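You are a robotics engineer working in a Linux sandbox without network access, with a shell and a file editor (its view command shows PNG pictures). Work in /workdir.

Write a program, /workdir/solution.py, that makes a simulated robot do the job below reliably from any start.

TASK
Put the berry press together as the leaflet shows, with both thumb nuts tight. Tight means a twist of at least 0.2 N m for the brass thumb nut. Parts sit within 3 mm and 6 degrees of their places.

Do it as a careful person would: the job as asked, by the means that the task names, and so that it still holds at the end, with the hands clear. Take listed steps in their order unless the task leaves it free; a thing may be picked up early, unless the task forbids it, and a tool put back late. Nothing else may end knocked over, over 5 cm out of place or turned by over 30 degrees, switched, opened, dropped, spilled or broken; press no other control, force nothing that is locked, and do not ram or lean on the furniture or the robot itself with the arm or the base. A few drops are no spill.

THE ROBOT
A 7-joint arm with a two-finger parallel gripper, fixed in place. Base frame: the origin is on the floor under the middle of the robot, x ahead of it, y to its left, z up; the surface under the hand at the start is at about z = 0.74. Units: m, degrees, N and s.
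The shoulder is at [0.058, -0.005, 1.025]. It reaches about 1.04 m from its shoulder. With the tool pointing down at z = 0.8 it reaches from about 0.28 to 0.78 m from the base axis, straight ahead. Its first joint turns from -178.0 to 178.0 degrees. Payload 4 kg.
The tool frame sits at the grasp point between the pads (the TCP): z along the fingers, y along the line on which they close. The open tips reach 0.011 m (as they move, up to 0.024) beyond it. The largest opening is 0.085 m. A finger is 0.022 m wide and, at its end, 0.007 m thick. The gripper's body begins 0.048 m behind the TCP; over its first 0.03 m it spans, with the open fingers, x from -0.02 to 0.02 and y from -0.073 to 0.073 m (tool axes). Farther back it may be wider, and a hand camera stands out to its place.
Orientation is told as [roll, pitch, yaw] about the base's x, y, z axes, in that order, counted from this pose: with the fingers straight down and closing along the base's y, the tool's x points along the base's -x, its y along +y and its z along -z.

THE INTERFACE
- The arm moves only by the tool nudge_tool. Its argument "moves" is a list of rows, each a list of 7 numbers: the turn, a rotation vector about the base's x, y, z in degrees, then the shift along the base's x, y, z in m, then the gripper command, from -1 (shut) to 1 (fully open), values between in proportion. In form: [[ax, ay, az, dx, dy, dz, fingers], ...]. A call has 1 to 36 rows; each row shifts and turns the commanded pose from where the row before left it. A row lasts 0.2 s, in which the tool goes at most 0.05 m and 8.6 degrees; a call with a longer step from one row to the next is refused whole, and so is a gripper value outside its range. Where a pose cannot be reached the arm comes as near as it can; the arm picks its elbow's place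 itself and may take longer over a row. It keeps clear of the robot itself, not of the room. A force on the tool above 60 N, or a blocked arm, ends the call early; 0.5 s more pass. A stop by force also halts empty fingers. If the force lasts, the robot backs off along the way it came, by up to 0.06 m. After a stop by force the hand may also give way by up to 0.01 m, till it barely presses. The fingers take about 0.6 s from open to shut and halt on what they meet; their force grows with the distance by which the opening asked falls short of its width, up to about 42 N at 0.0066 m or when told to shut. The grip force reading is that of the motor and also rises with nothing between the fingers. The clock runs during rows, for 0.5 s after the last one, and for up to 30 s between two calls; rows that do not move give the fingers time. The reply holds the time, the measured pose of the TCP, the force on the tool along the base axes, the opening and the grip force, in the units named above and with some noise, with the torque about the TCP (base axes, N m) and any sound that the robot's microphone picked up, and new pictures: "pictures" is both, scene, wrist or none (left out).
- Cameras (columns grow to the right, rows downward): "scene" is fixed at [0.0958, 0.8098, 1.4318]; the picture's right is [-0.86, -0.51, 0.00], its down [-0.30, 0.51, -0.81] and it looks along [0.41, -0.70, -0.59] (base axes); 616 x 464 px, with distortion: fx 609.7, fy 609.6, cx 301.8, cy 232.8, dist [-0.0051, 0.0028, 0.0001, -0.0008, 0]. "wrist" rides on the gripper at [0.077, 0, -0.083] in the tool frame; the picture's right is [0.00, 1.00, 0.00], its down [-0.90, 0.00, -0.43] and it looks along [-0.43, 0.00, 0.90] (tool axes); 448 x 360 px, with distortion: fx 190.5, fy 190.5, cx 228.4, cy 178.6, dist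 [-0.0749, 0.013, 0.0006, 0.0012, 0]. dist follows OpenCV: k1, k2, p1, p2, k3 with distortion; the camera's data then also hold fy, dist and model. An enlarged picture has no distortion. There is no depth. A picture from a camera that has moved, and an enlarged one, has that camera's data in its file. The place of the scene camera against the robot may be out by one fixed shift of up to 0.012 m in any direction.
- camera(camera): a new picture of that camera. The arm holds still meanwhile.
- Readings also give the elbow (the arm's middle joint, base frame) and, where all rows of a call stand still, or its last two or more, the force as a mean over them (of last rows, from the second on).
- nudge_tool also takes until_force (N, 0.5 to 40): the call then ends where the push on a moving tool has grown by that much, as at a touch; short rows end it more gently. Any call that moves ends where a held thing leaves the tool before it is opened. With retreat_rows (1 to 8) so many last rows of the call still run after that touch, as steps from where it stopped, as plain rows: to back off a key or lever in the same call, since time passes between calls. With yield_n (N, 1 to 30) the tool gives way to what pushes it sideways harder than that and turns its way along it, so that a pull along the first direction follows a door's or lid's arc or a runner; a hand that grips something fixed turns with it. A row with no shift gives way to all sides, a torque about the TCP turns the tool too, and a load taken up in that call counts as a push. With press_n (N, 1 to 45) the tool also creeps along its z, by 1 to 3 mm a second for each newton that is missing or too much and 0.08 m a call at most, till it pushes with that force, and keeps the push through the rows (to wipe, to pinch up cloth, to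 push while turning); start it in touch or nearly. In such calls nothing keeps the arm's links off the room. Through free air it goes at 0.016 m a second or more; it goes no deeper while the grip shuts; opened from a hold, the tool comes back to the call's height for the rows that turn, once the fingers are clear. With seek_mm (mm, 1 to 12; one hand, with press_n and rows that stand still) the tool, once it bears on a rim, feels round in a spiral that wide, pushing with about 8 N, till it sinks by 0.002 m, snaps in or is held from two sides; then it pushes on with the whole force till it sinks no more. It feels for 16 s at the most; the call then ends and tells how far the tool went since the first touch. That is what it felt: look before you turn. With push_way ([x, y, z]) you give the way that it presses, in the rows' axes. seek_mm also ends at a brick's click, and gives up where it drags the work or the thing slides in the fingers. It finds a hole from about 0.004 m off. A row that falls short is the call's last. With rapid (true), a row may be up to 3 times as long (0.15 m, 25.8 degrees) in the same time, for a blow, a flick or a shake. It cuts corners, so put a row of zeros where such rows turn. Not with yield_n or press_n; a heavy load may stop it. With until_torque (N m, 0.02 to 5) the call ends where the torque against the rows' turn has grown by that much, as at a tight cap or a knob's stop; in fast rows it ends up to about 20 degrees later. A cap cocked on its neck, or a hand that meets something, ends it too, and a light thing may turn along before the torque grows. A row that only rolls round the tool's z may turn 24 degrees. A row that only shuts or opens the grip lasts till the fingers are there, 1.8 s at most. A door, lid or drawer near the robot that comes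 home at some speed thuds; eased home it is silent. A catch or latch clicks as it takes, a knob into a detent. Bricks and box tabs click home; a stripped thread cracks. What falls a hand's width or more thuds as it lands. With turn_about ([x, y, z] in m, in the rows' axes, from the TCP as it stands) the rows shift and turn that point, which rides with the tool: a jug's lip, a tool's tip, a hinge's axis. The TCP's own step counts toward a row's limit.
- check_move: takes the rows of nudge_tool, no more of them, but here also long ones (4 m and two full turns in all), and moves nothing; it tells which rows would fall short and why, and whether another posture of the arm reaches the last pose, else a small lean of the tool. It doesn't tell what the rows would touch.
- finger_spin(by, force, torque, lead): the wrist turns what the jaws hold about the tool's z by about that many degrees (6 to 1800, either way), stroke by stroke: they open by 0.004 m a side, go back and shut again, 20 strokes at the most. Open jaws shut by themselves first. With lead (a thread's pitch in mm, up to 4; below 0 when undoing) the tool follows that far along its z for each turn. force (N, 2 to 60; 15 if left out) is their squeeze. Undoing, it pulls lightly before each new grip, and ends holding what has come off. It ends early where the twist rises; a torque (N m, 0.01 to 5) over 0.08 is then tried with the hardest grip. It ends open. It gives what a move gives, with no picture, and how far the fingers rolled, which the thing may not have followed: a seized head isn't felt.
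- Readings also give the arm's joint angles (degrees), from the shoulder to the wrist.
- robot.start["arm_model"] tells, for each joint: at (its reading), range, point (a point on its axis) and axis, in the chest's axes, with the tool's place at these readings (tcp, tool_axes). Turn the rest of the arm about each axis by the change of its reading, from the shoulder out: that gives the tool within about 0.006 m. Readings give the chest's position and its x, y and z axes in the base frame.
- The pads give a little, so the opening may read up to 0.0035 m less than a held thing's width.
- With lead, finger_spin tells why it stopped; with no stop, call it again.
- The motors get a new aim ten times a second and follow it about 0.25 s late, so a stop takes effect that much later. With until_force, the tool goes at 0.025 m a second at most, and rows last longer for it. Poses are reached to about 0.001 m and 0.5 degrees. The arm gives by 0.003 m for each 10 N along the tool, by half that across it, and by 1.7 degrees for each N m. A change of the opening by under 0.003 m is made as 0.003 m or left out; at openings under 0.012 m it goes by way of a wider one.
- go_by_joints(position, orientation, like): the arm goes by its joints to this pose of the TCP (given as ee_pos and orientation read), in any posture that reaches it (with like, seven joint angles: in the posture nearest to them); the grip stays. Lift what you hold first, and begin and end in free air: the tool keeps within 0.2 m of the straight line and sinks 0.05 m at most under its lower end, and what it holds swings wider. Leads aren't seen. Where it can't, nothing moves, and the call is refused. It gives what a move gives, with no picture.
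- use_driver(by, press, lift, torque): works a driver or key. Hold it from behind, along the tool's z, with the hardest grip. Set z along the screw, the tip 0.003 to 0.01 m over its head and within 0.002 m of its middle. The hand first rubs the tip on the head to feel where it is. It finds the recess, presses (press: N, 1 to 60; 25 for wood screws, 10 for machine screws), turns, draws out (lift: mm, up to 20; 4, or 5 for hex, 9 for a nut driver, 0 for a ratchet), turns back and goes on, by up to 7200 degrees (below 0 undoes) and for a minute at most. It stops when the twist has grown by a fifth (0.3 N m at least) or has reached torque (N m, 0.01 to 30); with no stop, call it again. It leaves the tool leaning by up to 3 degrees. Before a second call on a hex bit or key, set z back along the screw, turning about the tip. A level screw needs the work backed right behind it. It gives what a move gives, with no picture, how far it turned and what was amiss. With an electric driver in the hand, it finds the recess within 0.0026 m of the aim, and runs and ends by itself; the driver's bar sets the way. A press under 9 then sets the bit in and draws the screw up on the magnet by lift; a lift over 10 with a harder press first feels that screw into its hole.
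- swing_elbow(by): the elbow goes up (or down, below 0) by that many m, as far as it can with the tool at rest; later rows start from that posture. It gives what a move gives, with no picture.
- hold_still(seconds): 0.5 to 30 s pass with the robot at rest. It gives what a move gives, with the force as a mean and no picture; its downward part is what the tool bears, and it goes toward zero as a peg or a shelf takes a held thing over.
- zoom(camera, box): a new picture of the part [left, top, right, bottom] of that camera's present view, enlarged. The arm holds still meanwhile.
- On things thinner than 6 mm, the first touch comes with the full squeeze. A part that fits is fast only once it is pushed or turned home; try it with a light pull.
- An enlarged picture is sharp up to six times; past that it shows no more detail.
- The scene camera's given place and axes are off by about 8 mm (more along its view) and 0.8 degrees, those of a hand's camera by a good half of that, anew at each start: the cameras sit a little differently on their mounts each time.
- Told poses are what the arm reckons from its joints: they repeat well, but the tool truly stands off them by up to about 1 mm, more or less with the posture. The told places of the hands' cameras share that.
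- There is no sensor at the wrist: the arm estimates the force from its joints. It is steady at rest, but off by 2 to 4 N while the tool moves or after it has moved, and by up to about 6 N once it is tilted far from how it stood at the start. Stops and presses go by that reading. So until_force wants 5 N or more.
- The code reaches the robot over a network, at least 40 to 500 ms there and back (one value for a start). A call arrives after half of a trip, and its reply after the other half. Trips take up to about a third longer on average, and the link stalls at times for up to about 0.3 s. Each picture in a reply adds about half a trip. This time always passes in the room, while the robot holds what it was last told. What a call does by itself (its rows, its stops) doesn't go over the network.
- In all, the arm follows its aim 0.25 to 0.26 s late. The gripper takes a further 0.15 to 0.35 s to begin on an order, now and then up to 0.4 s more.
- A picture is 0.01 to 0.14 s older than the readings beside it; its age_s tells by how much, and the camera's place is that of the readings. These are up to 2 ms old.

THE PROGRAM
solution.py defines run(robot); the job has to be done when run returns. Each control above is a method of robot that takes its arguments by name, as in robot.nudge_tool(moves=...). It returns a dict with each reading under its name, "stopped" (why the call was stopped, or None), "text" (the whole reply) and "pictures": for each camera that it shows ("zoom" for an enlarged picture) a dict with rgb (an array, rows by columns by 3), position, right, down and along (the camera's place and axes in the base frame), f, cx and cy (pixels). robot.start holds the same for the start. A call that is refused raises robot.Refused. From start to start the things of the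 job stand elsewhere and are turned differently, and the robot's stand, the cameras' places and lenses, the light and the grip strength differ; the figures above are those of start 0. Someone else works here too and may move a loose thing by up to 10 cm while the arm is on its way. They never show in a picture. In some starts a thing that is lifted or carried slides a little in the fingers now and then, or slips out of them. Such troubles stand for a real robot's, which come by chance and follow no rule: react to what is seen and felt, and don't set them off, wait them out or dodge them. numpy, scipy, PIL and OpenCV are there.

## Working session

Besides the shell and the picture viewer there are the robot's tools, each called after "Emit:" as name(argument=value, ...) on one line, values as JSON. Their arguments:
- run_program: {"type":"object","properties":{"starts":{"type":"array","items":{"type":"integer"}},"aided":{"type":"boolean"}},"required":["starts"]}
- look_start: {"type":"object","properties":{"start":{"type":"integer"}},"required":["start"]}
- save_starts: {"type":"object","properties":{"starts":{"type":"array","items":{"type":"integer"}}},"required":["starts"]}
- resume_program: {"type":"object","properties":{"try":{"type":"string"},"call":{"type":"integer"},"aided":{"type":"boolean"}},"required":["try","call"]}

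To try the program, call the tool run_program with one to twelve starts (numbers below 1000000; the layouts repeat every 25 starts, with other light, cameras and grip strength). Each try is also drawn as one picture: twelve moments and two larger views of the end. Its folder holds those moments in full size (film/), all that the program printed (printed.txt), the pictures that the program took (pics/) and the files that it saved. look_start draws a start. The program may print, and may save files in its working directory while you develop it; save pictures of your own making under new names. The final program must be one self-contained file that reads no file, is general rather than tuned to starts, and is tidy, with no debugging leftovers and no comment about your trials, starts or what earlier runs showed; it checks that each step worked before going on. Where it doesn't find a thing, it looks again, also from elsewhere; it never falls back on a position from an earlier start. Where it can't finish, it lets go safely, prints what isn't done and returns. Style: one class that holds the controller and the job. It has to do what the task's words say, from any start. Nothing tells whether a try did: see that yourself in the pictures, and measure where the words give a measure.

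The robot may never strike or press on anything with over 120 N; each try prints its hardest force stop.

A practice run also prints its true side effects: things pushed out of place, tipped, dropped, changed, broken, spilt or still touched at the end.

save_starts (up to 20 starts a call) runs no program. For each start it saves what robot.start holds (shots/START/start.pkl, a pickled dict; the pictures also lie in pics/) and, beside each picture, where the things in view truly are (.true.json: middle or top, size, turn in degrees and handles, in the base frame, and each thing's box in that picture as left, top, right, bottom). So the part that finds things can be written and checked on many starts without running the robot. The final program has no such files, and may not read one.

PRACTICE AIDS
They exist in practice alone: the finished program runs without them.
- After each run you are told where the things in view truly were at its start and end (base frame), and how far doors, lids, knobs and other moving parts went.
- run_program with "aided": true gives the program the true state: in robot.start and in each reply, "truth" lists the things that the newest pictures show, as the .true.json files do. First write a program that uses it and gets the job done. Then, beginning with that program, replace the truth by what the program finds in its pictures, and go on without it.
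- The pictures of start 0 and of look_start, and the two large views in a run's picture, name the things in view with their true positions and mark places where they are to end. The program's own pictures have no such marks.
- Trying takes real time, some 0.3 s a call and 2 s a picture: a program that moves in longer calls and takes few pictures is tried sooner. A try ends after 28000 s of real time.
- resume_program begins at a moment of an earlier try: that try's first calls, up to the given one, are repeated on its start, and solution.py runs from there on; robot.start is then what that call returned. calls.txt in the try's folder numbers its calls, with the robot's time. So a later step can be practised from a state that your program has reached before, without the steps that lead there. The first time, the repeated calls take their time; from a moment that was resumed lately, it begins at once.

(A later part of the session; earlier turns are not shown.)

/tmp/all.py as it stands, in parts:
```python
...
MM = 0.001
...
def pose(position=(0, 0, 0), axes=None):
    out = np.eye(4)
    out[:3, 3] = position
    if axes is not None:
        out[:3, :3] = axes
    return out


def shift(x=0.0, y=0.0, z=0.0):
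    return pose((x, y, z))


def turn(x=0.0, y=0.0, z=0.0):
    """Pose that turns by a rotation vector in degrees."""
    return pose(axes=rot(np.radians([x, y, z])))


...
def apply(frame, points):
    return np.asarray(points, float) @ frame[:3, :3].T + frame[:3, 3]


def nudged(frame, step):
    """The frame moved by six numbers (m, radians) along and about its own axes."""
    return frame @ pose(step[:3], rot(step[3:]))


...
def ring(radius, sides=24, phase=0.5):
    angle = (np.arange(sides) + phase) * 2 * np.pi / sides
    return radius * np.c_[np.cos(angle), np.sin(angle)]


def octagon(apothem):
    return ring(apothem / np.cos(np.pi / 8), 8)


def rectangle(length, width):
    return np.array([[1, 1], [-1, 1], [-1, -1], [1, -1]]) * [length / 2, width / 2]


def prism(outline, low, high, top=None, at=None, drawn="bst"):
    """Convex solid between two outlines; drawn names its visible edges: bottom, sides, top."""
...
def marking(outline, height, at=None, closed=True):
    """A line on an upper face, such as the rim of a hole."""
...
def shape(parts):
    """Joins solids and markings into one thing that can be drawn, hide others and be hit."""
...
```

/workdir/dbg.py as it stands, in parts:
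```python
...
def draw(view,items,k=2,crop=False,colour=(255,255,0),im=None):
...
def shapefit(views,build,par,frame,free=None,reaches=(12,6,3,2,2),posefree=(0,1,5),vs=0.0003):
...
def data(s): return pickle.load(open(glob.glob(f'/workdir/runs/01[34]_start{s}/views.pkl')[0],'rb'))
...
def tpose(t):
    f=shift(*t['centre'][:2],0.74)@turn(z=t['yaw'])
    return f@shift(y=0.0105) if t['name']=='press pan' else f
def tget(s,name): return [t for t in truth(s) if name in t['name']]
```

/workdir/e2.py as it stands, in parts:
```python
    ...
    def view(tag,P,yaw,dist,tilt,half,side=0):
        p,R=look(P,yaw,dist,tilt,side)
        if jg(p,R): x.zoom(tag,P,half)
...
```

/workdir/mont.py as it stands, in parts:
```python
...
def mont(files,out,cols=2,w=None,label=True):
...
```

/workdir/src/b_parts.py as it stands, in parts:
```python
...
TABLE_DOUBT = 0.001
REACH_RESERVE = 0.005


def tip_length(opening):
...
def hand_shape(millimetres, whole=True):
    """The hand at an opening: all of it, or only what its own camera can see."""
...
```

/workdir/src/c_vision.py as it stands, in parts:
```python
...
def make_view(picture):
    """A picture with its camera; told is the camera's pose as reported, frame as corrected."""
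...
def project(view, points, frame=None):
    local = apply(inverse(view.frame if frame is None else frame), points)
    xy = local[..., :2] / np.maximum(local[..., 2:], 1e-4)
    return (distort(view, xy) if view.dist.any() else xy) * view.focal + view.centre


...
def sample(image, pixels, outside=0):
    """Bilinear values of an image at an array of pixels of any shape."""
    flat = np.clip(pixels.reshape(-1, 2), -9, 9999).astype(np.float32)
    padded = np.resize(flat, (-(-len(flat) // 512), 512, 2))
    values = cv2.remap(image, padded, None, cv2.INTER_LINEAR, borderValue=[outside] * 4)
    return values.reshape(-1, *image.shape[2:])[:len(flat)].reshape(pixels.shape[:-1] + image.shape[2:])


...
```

```bash
cd /workdir && cat > t4.py <<'E'
from t3 import *
L=pickle.load(open('runs/004_start0/log.pkl','rb')); d=pickle.load(open('v/cal0.pkl','rb'))['lens_error']
def views(*tags):
    out=[]
    for e in L:
        if e['tag'] in tags:
            v=make_view(e['pic']); v.frame=nudged(v.told,d); v.tool=pose(e['p'],e['R']); v.opening=85; out.append(v)
    return out
PF=(0,1,2,5)
def stave(p): return shape([prism(rectangle(p.w-2*p.c,p.t-2*p.c2),0,p.ch,rectangle(p.w,p.t),drawn='bs'),prism(rectangle(p.w,p.t),p.ch,p.h),prism(rectangle(p.w2,p.t2),p.h,p.h2,drawn='bs'),prism(rectangle(p.w2,p.t2),p.h2,p.h3,rectangle(p.w3,p.t3),drawn='st')])
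V=views('stave'); b,F=shapefit(V,stave,dict(w=34,t=14,c=1,c2=1,ch=2,h=82,w2=32,t2=6,h2=94,h3=100,w3=28,t3=2),shift(0.4843,0.1333,0.74)@turn(z=126.5))
ims=[draw(v,[(b,f)],crop=True) for v,f in zip(V,F)][1:5:3]
def nut(p): return shape([prism(ring(p.r),p.h0,p.h),marking(ring(p.b),p.h),prism(ring(p.c),0,p.h0,drawn='bs')])
V=views('nut'); b,F=shapefit(V,nut,dict(r=13.4,h0=5,h=15,b=4.2,c=10),shift(0.468,0.016,0.74))
ims+=[draw(v,[(b,f)],crop=True) for v,f in zip(V,F)][:1]
def hoop(p):
    o,i=octagon(p.o),octagon(p.i); P=[]
    for k in range(8): P.append(prism(np.array([o[k],o[(k+1)%8],i[(k+1)%8],i[k]]),0,p.h,drawn=''))
    P+=[Record(corners=o[:0].reshape(0,3),planes=None,edges=prism(o,0,p.h).edges),marking(i,p.h),marking(octagon(p.ib),0)]
    sec=np.array([[p.lw,p.c],[p.lw,p.l1-p.c],[p.lw-p.c,p.l1],[p.c-p.lw,p.l1],[-p.lw,p.l1-p.c],[-p.lw,p.c],[p.c-p.lw,0],[p.lw-p.c,0]])
    for s in (0,180): P+=[prism(sec,p.o,p.l,at=turn(z=s)@turn(x=90))]
    return shape(P)
V=views('hoop'); b,F=shapefit(V,hoop,dict(o=59.3,i=57,ib=57,h=16,l=82,lw=6,c=1.8,l1=16),shift(0.517,-0.218,0.74)@turn(z=-86))
ims+=[draw(v,[(b,f)],crop=True) for v,f in zip(V,F)][1:3]
def bar(p):
    P=[prism(rectangle(2*p.l,p.w),0,p.h),prism(ring(p.br),p.h,p.bh),prism(ring(p.sr),p.bh,p.h0,drawn='s'),prism(ring(p.hr),p.h0,p.h1),prism(ring(p.tr),-p.tl,p.tl,at=shift(z=p.tz*MM)@turn(y=90))]
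    for s in (1,-1): P+=[prism(ring(p.er)+[s*p.e,0],0,p.eh),marking(ring(p.b)+[s*p.e,0],p.eh)]
    return shape(P)
V=views('bar'); b,F=shapefit(V,bar,dict(l=78,w=26,h=14,br=12,bh=22,sr=5,h0=44,h1=59,hr=9,tr=4,tl=42,tz=52,er=13.5,e=92,eh=14,b=4.4),shift(0.76,-0.273,0.74)@turn(z=1.5))
ims+=[draw(v,[(b,f)],crop=True) for v,f in zip(V,F)][:1]
def plunger(p): return shape([prism(ring(p.r,48),0,p.h),prism(ring(p.s),p.h,p.c),prism(ring(p.cr),p.c,p.top,drawn='bst')])
V=views('plunger'); b,F=shapefit(V,plunger,dict(r=43.5,h=10,s=10.5,c=92,cr=11.3,top=101),shift(0.77,0.333,0.74))
ims+=[draw(v,[(b,f)],crop=True) for v,f in zip(V,F)][:1]
def stand(p):
    P=[prism(rectangle(p.l,p.w),0,p.h)]
    for s in (1,-1):
        P.append(prism(rectangle(p.rl,p.rw)+[0,s*p.y],p.h,p.top))
        P+=[marking(rectangle(p.pl,p.pw)+[k*p.pitch,s*p.y],p.top) for k in (-1.5,-.5,.5,1.5)]
    return shape(P)
V=views('stand'); b,F=shapefit(V,stand,dict(l=208,w=92,h=12,rl=200,rw=26,y=30,top=24,pl=36,pw=16,pitch=50),shift(0.55,0.329,0.74)@turn(z=90),reaches=(12,8,6,3,2,2))
ims+=[draw(v,[(b,f)],crop=True) for v,f in zip(V,F)][:1]
V=views('pan','panw')+views('rod')[:2]+views('rod')[4:5]; b,F=shapefit(V,pan,par,shift(0.63467,0.09218,0.74)@turn(z=-1.2),reaches=(4,3,2,2))
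ims+=[draw(v,[(b,f)]) for v,f in [(V[i],F[i]) for i in (2,12)]]
mont(ims,'v/a.png',5,390)
E
python3 t4.py
```

```text
{'w': '34.04±0.05', 't': '14.00±0.03', 'c': '1.00±3.00', 'c2': '1.00±3.00', 'ch': '2.02±0.35', 'h': '81.72±0.25', 'w2': '32.03±0.09', 't2': '5.98±0.04', 'h2': '93.76±0.29', 'h3': '99.69±0.24', 'w3': '28.15±0.09', 't3': '2.07±0.02'}
 pose [0.4848 0.1341 0.74  ] 125.98
{'r': '13.44±0.03', 'h0': '3.46±0.35', 'h': '14.55±0.34', 'b': '4.32±0.04', 'c': '10.80±0.28'}
 pose [0.4689 0.0174 0.74  ] 2.26
{'o': '59.49±0.03', 'i': '59.51±0.03', 'ib': '56.87±0.04', 'h': '16.16±0.06', 'l': '81.00±0.10', 'lw': '4.36±0.04', 'c': '0.04±0.04', 'l1': '16.15±0.09'}
 pose [ 0.518  -0.2171  0.74  ] -86.11
{'l': '78.91±0.13', 'w': '24.92±0.08', 'h': '13.35±0.16', 'br': '12.10±0.09', 'bh': '21.67±0.24', 'sr': '6.11±0.15', 'h0': '43.87±0.29', 'h1': '57.50±0.18', 'hr': '9.05±0.07', 'tr': '3.98±0.04', 'tl': '43.35±0.13', 'tz': '51.64±0.14', 'er': '13.94±0.05', 'e': '91.99±0.10', 'eh': '13.81±0.16', 'b': '4.46±0.08'}
 pose [ 0.7612 -0.2723  0.74  ] 1.16
{'r': '44.35±0.05', 'h': '8.60±0.14', 's': '11.05±0.03', 'c': '89.70±0.15', 'cr': '11.54±0.03', 'top': '98.70±0.13'}
 pose [0.7716 0.3344 0.74  ] 0.12
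{'l': '206.79±0.21', 'w': '83.26±0.18', 'h': '12.65±0.30', 'rl': '199.06±0.19', 'rw': '25.48±0.04', 'y': '29.97±0.03', 'top': '24.81±0.28', 'pl': '35.44±0.06', 'pw': '15.55±0.04', 'pitch': '49.88±0.05'}
 pose [0.5505 0.3303 0.74  ] 90.05
{'r': '78.74±0.02', 'ri': '78.75±0.02', 'h': '26.04±0.03', 'o': '65.01±0.01', 's': '44.58±0.01', 'hole': '1.86±0.01', 'pw': '17.16±0.01', 'po': '61.32±0.02', 'bl': '25.22±0.08', 'bw': '27.81±0.06', 'bh': '19.52±0.09', 'rr': '6.92±0.01', 'rh': '145.56±0.08', 'sr': '4.00±0.03', 'sh': '166.08±0.27', 'top': '168.66±0.08', 'tr': '2.62±0.04'}
 pose [0.6345 0.092  0.74  ] -1.5
```

View /workdir/v/a.png

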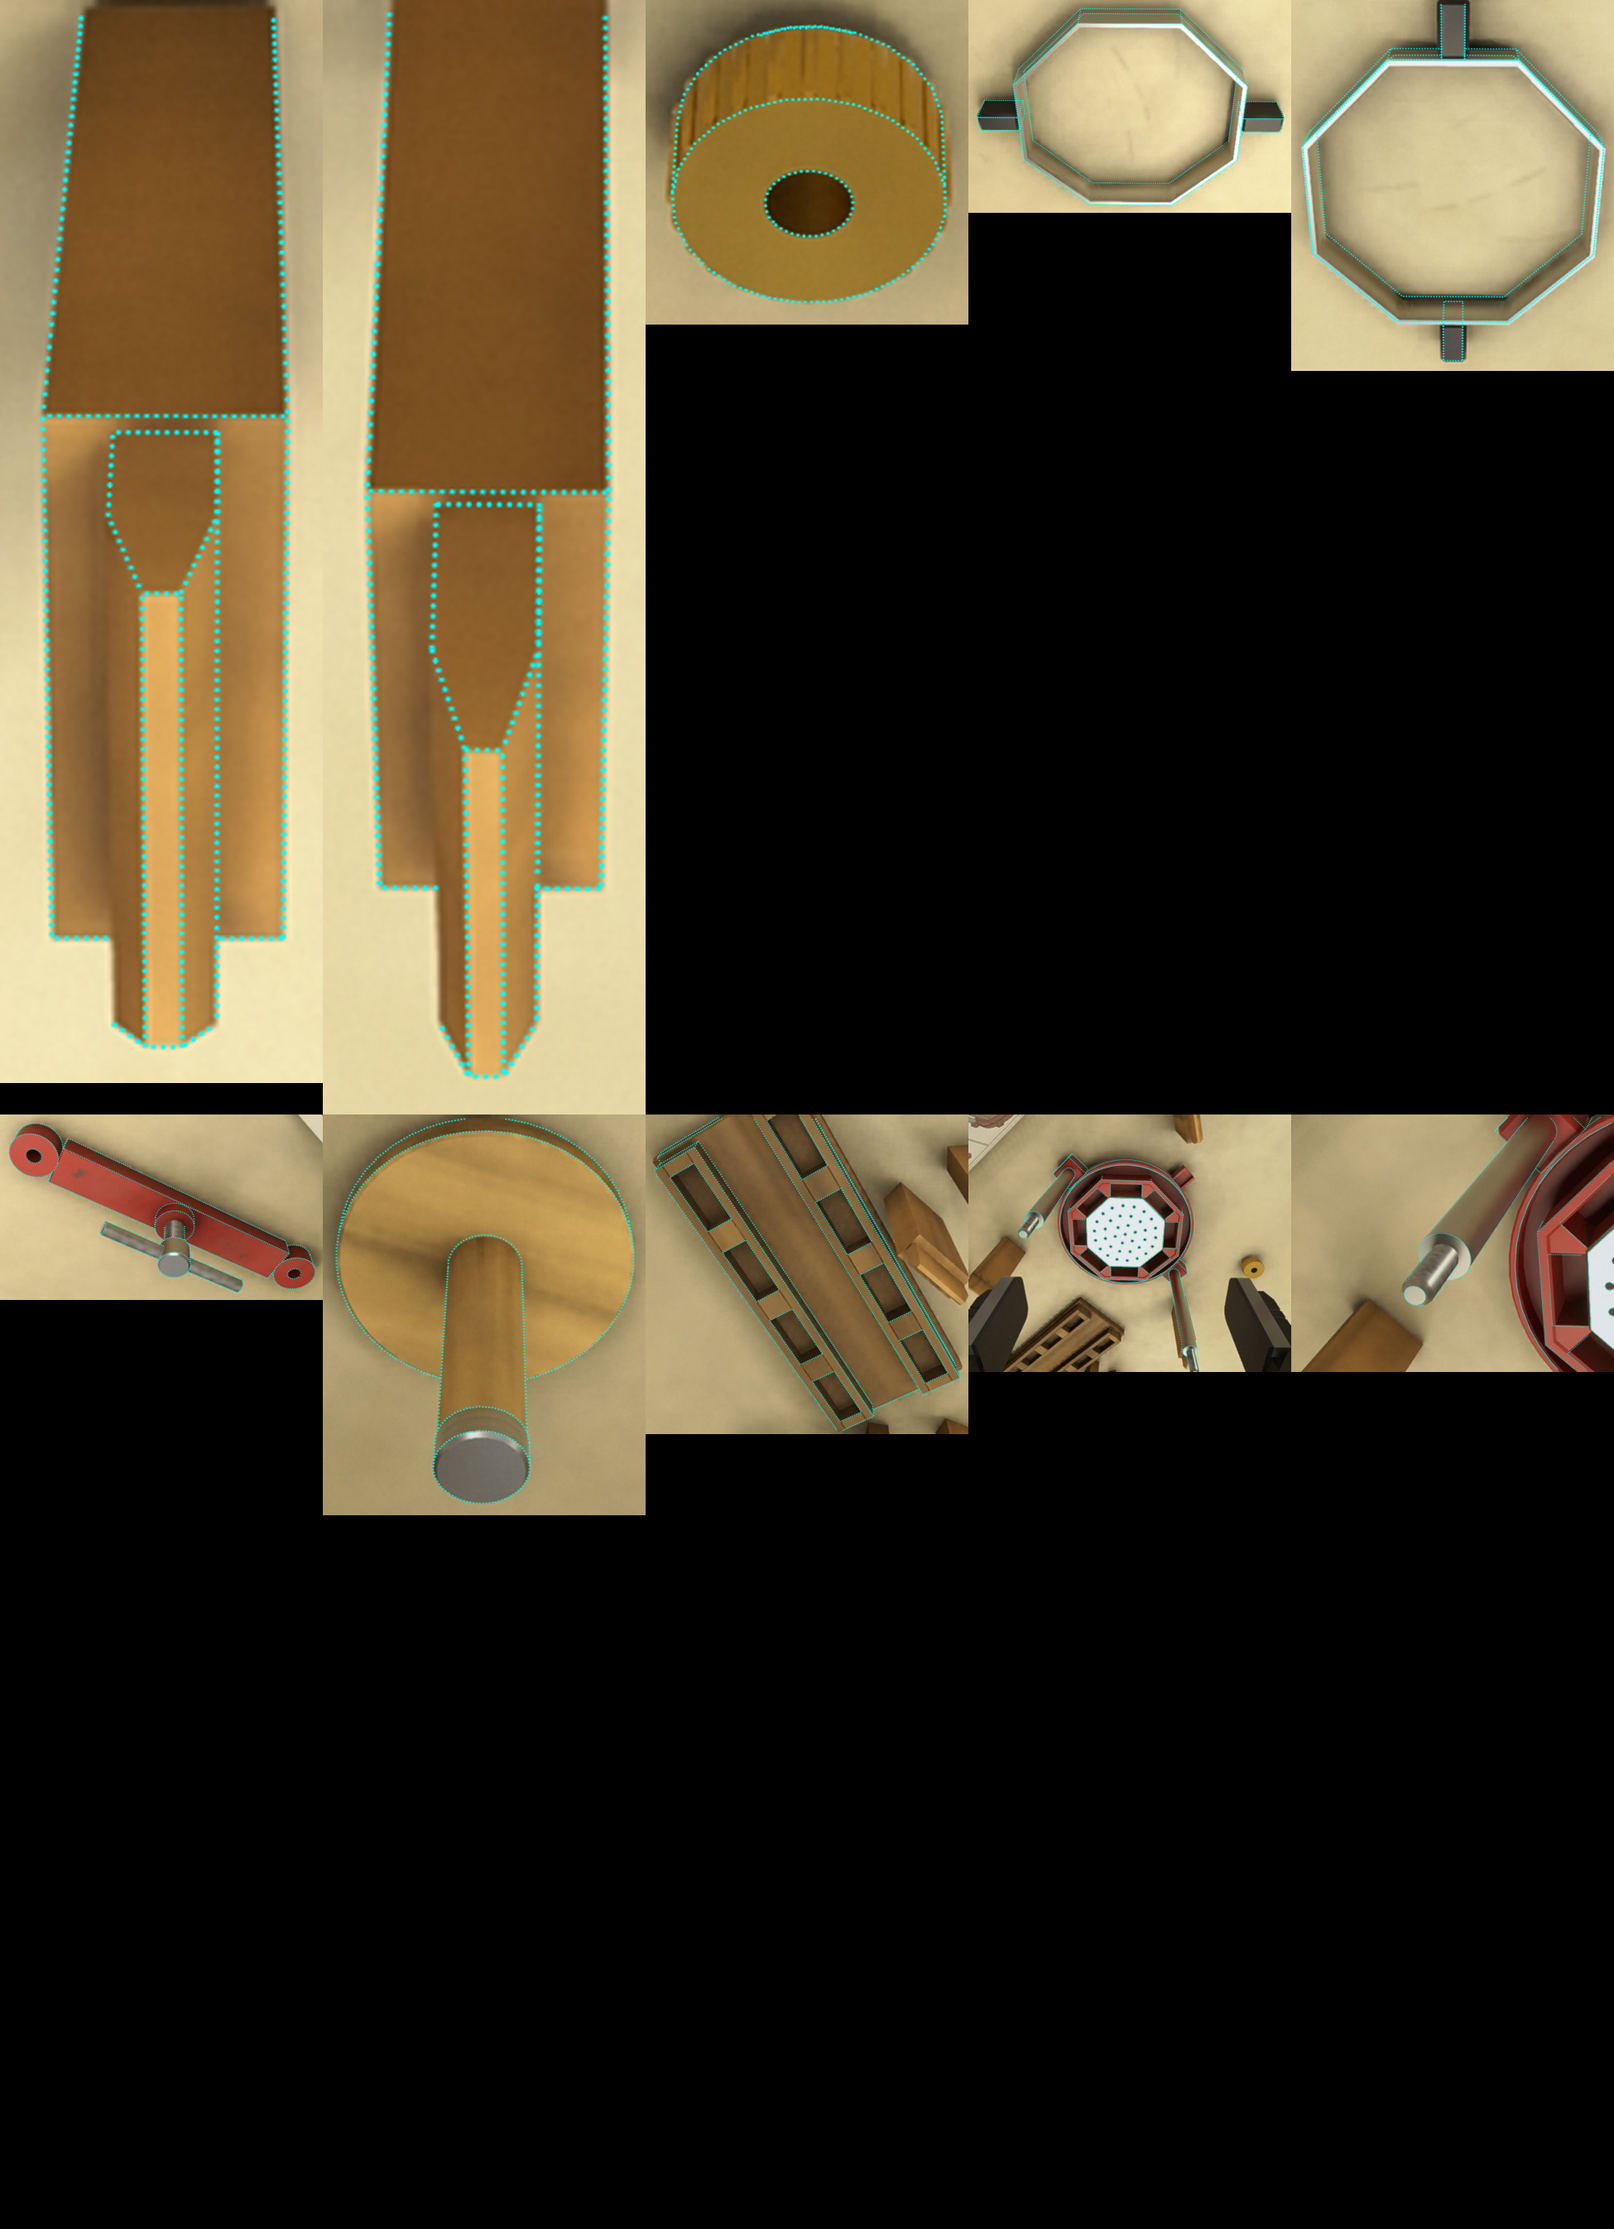

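```bash
cd /workdir && cat > t5.py <<'E'
from t3 import *
def cv(s,key='V'):
    d=pickle.load(open(f'v/cal{s}.pkl','rb'))['lens_error']; V=data(s)[key]
    for v in V: v.frame=nudged(v.told,d)
    return V
LEAF={0:(0.893,0.022,-95),1:(0.673,-0.704,-128),2:(0.918,-0.004,-86),3:(0.939,-0.03,-90),5:(0.927,-0.008,-97),6:(0.908,-0.061,-96),8:(0.939,0.098,-91),9:(0.928,0.036,-93),10:(0.957,-0.01,-87),14:(0.935,0.091,-95),16:None,17:(0.943,-0.16,-87),18:(0.734,-0.579,-132)}
if __name__=='__main__':
  def plunger(p): return shape([prism(ring(p.r,48),0,p.h),prism(ring(p.s),p.h,p.c),prism(ring(p.cr),p.c,p.top,drawn='bst')])
  for s in (3,5,16):
    shapefit(cv(s),plunger,dict(r=43.5,h=10,s=11,c=92,cr=11.5,top=101),tpose(tget(s,'plunger')[0]),reaches=(3,2,2),posefree=(0,1))
  for s in (3,6):
    c=pickle.load(open(f'v/cal{s}.pkl','rb'))
    V=cv(s,'C'); b,F=shapefit(V,pan,{**par,'r':81.5,'ri':78.7},c['frame'],free=('r','ri','h','o','s','hole','pw','po'),reaches=(2,2,2))
  ims=[draw(V[1],[(b,F[1])])]
  for s in (0,2):
    V=cv(s); x,y,a=LEAF[s]; f=shift(x,y,0.74)@turn(z=a)
    B=f@shift(y=-0.0965)@turn(x=63)
    def board(p): return shape([prism(rectangle(p.w,p.h)+[0,p.h/2],-2,0,at=turn(x=p.a))])
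    b,F=shapefit(V,board,dict(w=420,h=297,a=63),f@shift(y=-0.0965),free=('w','a'),reaches=(8,5,3,2))
    ims.append(draw(V[2],[(b,F[2])]))
    for k in (2,7):
        g=np.stack(np.meshgrid(np.arange(-230,230.),np.arange(320,-20,-1.)),-1)*MM
        ims.append(sample(V[k].rgb,project(V[k],apply(F[k]@turn(x=63),np.concatenate([g,g[...,:1]*0],-1))))[...,::-1])
  mont(ims,'v/a.png',4,480)
E
python3 t5.py
```

```text
Traceback (most recent call last):
  File "/workdir/t5.py", line 10, in <module>
    shapefit(cv(s),plunger,dict(r=43.5,h=10,s=11,c=92,cr=11.5,top=101),tpose(tget(s,'plunger')[0]),reaches=(3,2,2),posefree=(0,1))
    ~~~~~~~~^^^^^^^^^^^^^^^^^^^^^^^^^^^^^^^^^^^^^^^^^^^^^^^^^^^^^^^^^^^^^^^^^^^^^^^^^^^^^^^^^^^^^^^^^^^^^^^^^^^^^^^^^^^^^^^^^^^^^^
  File "/workdir/dbg.py", line 20, in shapefit
    b,F,_=un(x); lines=[find_edges(outline(v,b,f,spacing=3),reach) for v,f in zip(views,F)]
                        ~~~~~~~~~~^^^^^^^^^^^^^^^^^^^^^^^^^^^^^^^^
  File "/tmp/all.py", line 299, in find_edges
    strength = sum(edge_strength(line.view, across + k * along, normals) for k in (-1, 0, 1)) / 3
               ~~~^^^^^^^^^^^^^^^^^^^^^^^^^^^^^^^^^^^^^^^^^^^^^^^^^^^^^^^^^^^^^^^^^^^^^^^^^^^
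  File "/tmp/all.py", line 299, in <genexpr>
    strength = sum(edge_strength(line.view, across + k * along, normals) for k in (-1, 0, 1)) / 3
                   ~~~~~~~~~~~~~^^^^^^^^^^^^^^^^^^^^^^^^^^^^^^^^^^^^^^^^
  File "/tmp/all.py", line 260, in edge_strength
    gx, gy = (sample(slope, pixels) for slope in view.slopes)
    ^^^^^^
  File "/tmp/all.py", line 260, in <genexpr>
    gx, gy = (sample(slope, pixels) for slope in view.slopes)
              ~~~~~~^^^^^^^^^^^^^^^
  File "/tmp/all.py", line 250, in sample
    values = cv2.remap(image, padded, None, cv2.INTER_LINEAR, borderValue=[outside] * 4)
cv2.error: OpenCV(4.12.0) /io/opencv/modules/imgproc/src/imgwarp.cpp:1703: error: (-215:Assertion failed) !_map1.empty() in function 'remap'
```

View /workdir/v/a.png

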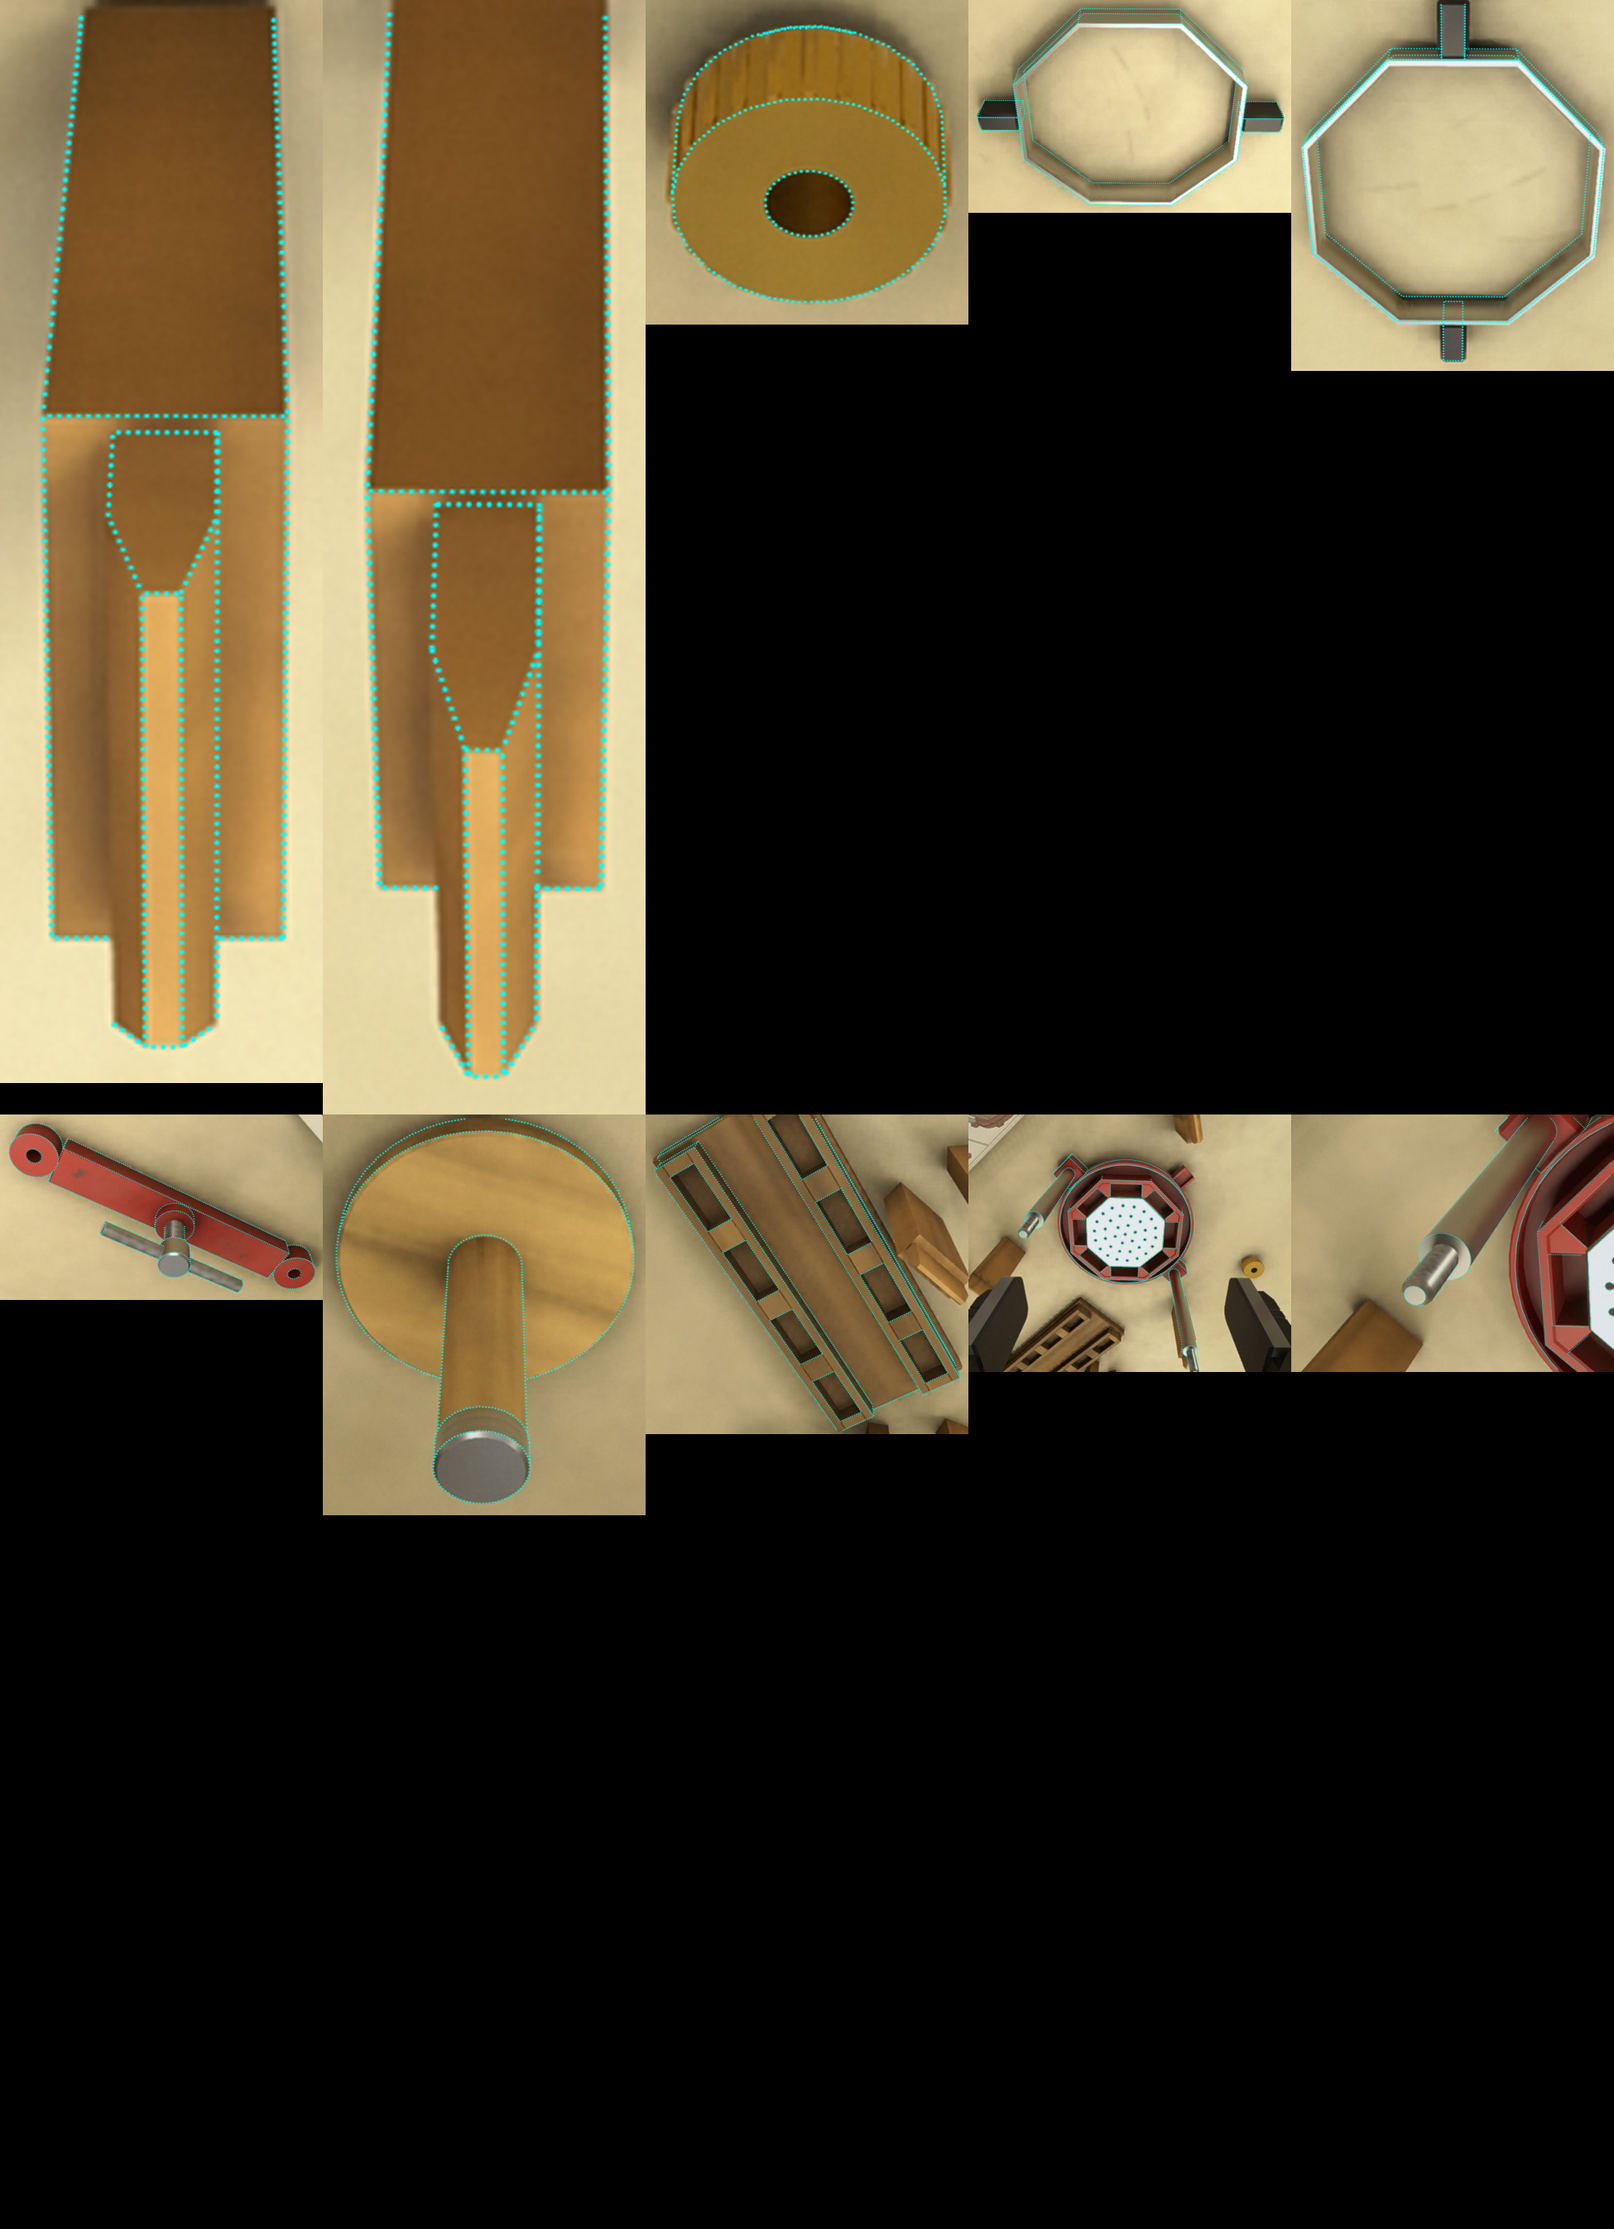

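```bash
cd /workdir && python3 - <<'E'
s=open('/workdir/src/c_vision.py').read()
s=s.replace("padded = np.resize(flat, (-(-len(flat) // 512), 512, 2))","padded = np.resize(flat, (len(flat) // 512 + 1, 512, 2))")
open('/workdir/src/c_vision.py','w').write(s)
E
python3 t5.py && python3 -c "
import cv2; print(cv2.imread('v/a.png').shape)"
```

```text
{'r': '43.58±0.13', 'h': '12.01±0.31', 's': '10.96±0.16', 'c': '92.17±0.66', 'cr': '11.40±0.18', 'top': '100.63±0.36'}
 pose [0.695  0.0816 0.74  ] 62.0
{'r': '43.54±0.14', 'h': '11.57±0.35', 's': '10.83±0.18', 'c': '91.90±0.60', 'cr': '11.35±0.19', 'top': '100.36±0.38'}
 pose [0.6976 0.2252 0.74  ] 99.0
{'r': '43.76±0.14', 'h': '11.38±0.30', 's': '10.80±0.15', 'c': '90.48±0.53', 'cr': '10.75±0.19', 'top': '100.67±0.42'}
 pose [0.6918 0.0144 0.74  ] -164.0
{'r': '81.95±0.03', 'ri': '79.01±0.03', 'h': '25.23±0.05', 'o': '65.06±0.02', 's': '44.59±0.02', 'hole': '1.92±0.01', 'pw': '17.24±0.02', 'po': '61.44±0.03'}
 pose [ 0.6801 -0.116   0.74  ] -4.16
{'r': '81.89±0.03', 'ri': '78.87±0.03', 'h': '25.12±0.05', 'o': '65.02±0.02', 's': '44.58±0.02', 'hole': '1.87±0.02', 'pw': '17.18±0.02', 'po': '61.33±0.03'}
 pose [ 0.5884 -0.0692  0.74  ] 8.28
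{'w': '420.97±0.24', 'a': '60.92±0.12'}
 pose [0.7992 0.0318 0.74  ] -95.26
{'w': '420.85±0.25', 'a': '61.90±0.17'}
 pose [ 0.8217 -0.0101  0.74  ] -85.59
(770, 1920, 3)
```

View /workdir/v/a.png

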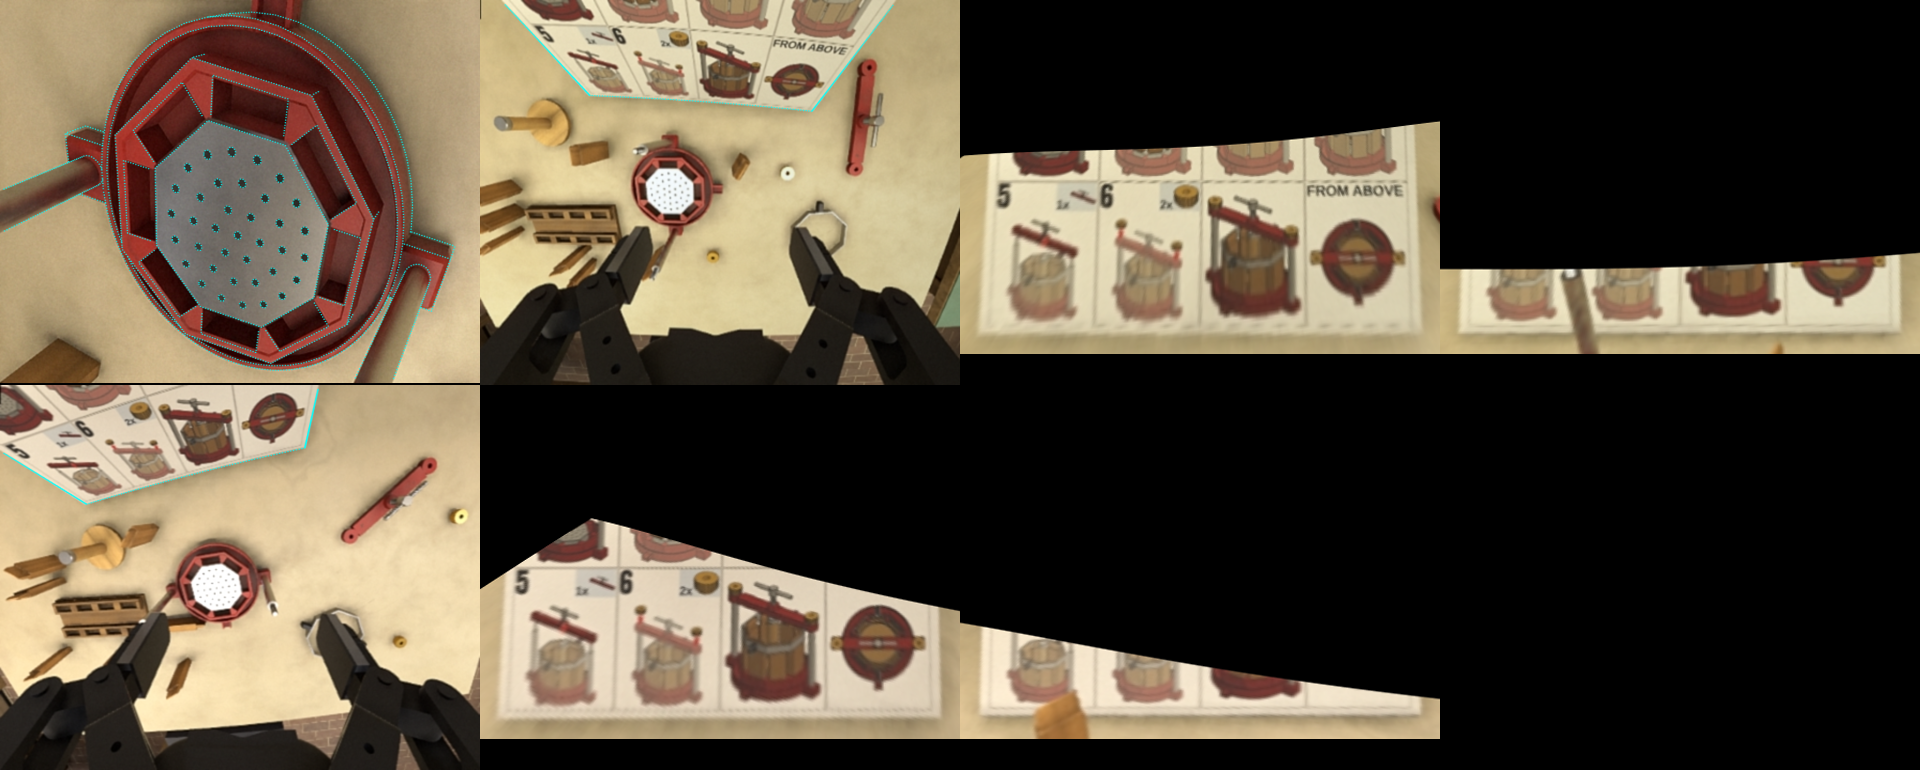

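```bash
cd /workdir && python3 - <<'E'
s=open('/workdir/src/b_parts.py').read()
s+='''

# ---------------------------------------------------------------- the things, each standing on z = 0

def pan_shape():
    """x runs through the rods. The spout may be on either side, so it is there twice, undrawn."""
    parts = [prism(ring(82, 48), 0, 25, drawn="st"), marking(ring(78.9, 48), 25),
             prism(octagon(65), 25, 38, drawn="st"), marking(octagon(44.6), 38)]
    holes = np.concatenate([[[0, 0]]] + [ring(12 * k, 6 * k, 0) for k in (1, 2, 3)])
    parts += [marking(ring(1.9, 10) + hole, 38) for hole in holes]
    pocket = np.array([[47, 17.2], [61.3, 17.2], [61.3, -17.2], [47, -17.2]])
    parts += [marking(pocket, 38, turn(z=angle), closed=False) for angle in range(0, 360, 45)]
    for side in (0, 180):
        at = turn(z=side) @ shift(ROD)
        parts += [prism(rectangle(25.4, 28), 0, 19.5, at=at), prism(ring(7), 19.5, 145.7, at=at),
                  prism(ring(4), 145.7, 166, at=at, drawn="s"),
                  prism(ring(4), 166, 168.8, ring(2.6), at=at, drawn="st"),
                  prism(rectangle(22, 22) + [0, 90], 0, 22, at=turn(z=side), drawn="")]
    return shape(parts)


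def stave_shape():
    body, tongue = rectangle(34, 14), rectangle(32, 6)
    return shape([prism(rectangle(32, 12), 0, 2, body, drawn="b"), prism(body, 2, 82),
                  prism(tongue, 82, 94, drawn="bs"), prism(tongue, 94, 100, rectangle(28, 2), drawn="st")])


def hoop_shape():
    """The lugs lie on y."""
    outer, inner = octagon(59.5), octagon(56.9)
    parts = [prism(np.array([outer[k - 1], outer[k], inner[k], inner[k - 1]]), 0, 16, drawn="")
             for k in range(8)]
    parts += [marking(edge, height, turn(x=flip)) for edge in (outer, inner)
              for height, flip in ((16, 0), (0, 0))]
    lug = np.array([[6, 1.7], [6, 14.3], [4.3, 16], [-4.3, 16], [-6, 14.3], [-6, 1.7], [-4.3, 0], [4.3, 0]])
    return shape(parts + [prism(lug, 59.5, 81.5, at=turn(z=side) @ turn(x=90)) for side in (0, 180)])


def plunger_shape():
    return shape([prism(ring(43.6, 48), 0, 11.6), prism(ring(11), 11.6, 92, drawn="bs"),
                  prism(ring(11.4), 92, 100.8)])


def crossbar_shape():
    parts = [prism(rectangle(157.6, 25), 0, 13.6), prism(ring(12), 13.6, 22),
             prism(ring(6), 22, 44, drawn="s"), prism(ring(9), 44, 58),
             prism(ring(4, 12), -43.3, 43.3, at=shift(z=0.052) @ turn(y=90))]
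    for side in (-1, 1):
        at = shift(side * ROD)
        parts += [prism(ring(13.95), 0, 14, at=at), marking(ring(4.45), 14, at)]
    return shape(parts)


def nut_shape():
    return shape([prism(ring(13.5), 3.5, 14.5), marking(ring(4.3), 14.5),
                  prism(ring(10.8), 0, 3.5, drawn="bs"), marking(ring(4.3), 0, turn(x=180))])


def stand_shape():
    parts = [prism(rectangle(208, 88), 0, 12, drawn="t")]
    for y in (-30, 30):
        parts.append(prism(rectangle(199, 25.5) + [0, y], 12, 24.5))
        parts += [marking(rectangle(35.5, 15.5) + [x, y], 24.5) for x in (-75, -25, 25, 75)]
    return shape(parts)


def leaflet_shape():
    """A board that leans back towards y from its lower edge, and the prop behind it."""
    prop = np.array([[8, 0], [195, 0], [142, 255]])
    return shape([prism(rectangle(421, 297) + [0, 148.5], -2, 0, at=LEAFLET_FACE),
                  prism(prop, -205, 205, at=turn(z=90) @ turn(x=90), drawn="")])

'''
s=s.replace("REACH_RESERVE = 0.005","REACH_RESERVE = 0.005\nROD = 0.092\nLEAFLET_FACE = turn(x=62)")
s=s.replace("parts += [marking(edge, height, turn(x=flip)) for edge in (outer, inner)\n              for height, flip in ((16, 0), (0, 0))]","parts += [marking(edge, height) for edge in (outer, inner) for height in (0, 16)]")
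open('/workdir/src/b_parts.py','w').write(s)
E
cat > src/d_search.py <<'E'
# ---------------------------------------------------------------- finding things on the table

def unobstructed(view):
    """Mask of the pixels that the hand does not cover."""
    mask = np.ones(view.rgb.shape[:2], np.uint8)
    ahead = view.frame[:3, 3] + 0.01 * view.frame[:3, 2]
    for solid in hand_shape(view.opening, False).solids:
        corners = apply(view.tool, solid.corners)
        part = np.linspace(0, 1, 8)[:, None, None, None]
        points = (corners[:, None] * part + corners * (1 - part)).reshape(-1, 3)
        pixels = project(view, points[(points - ahead) @ view.frame[:3, 2] > 0])
        if len(pixels):
            cv2.fillConvexPoly(mask, cv2.convexHull(pixels.astype(np.int32)), 0)
    return cv2.erode(mask, np.ones((7, 7), np.uint8)) > 0


def relative_colour(view, clear):
    """Each pixel's lightness, redness and yellowness less those of the table top there."""
    red, green, blue = np.moveaxis(np.log(cv2.GaussianBlur(view.rgb.astype(np.float32), (0, 0), 0.6) + 8), 2, 0)
    colour = np.stack([(red + green) / 2, red - green, green - blue], -1)
    rows, columns = np.mgrid[-1:1:clear.shape[0] * 1j, -1:1:clear.shape[1] * 1j].astype(np.float32)
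    terms = np.stack([rows ** i * columns ** j for i in range(4) for j in range(4 - i)], -1)
    few = clear & (np.add.outer(np.arange(clear.shape[0]) % 4, np.arange(clear.shape[1]) % 4) == 0)
    values, basis = colour[few], terms[few]
    typical = np.median(values[values[:, 0] > np.median(values[:, 0])], 0)
    off = values - typical
    for slack in (0.4, 0.25, 0.15, 0.12):
        weight = np.exp(-0.5 * ((off / [slack, 0.04, 0.06]) ** 2).sum(1))
        weighted = basis.T * weight / weight.sum()
        model = np.linalg.solve(weighted @ basis + 2e-3 * np.eye(10), weighted @ (values - typical))
        off = values - typical - basis @ model
    return (colour - typical - terms @ model).astype(np.float32)

E
cat > t6.py <<'E'
from t5 import *
SH=dict(pan=pan_shape(),stave=stave_shape(),hoop=hoop_shape(),plunger=plunger_shape(),crossbar=crossbar_shape(),nut=nut_shape(),stand=stand_shape())
if __name__=='__main__':
  ims=[]
  for s,k in ((5,3),(14,7),(10,2),(3,1)):
    v=cv(s)[k]; m=unobstructed(v); c=relative_colour(v,m)
    ims+=[v.rgb[...,::-1]]+[cv2.applyColorMap((np.clip(x,0,1)*255*m).astype(np.uint8),cv2.COLORMAP_TURBO) for x in (-c[...,0]+0.2,c[...,1]*2+0.2,c[...,2]+0.2)]
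  mont(ims,'v/a.png',4,448)
E
python3 t6.py
```

```text
(no output)
```

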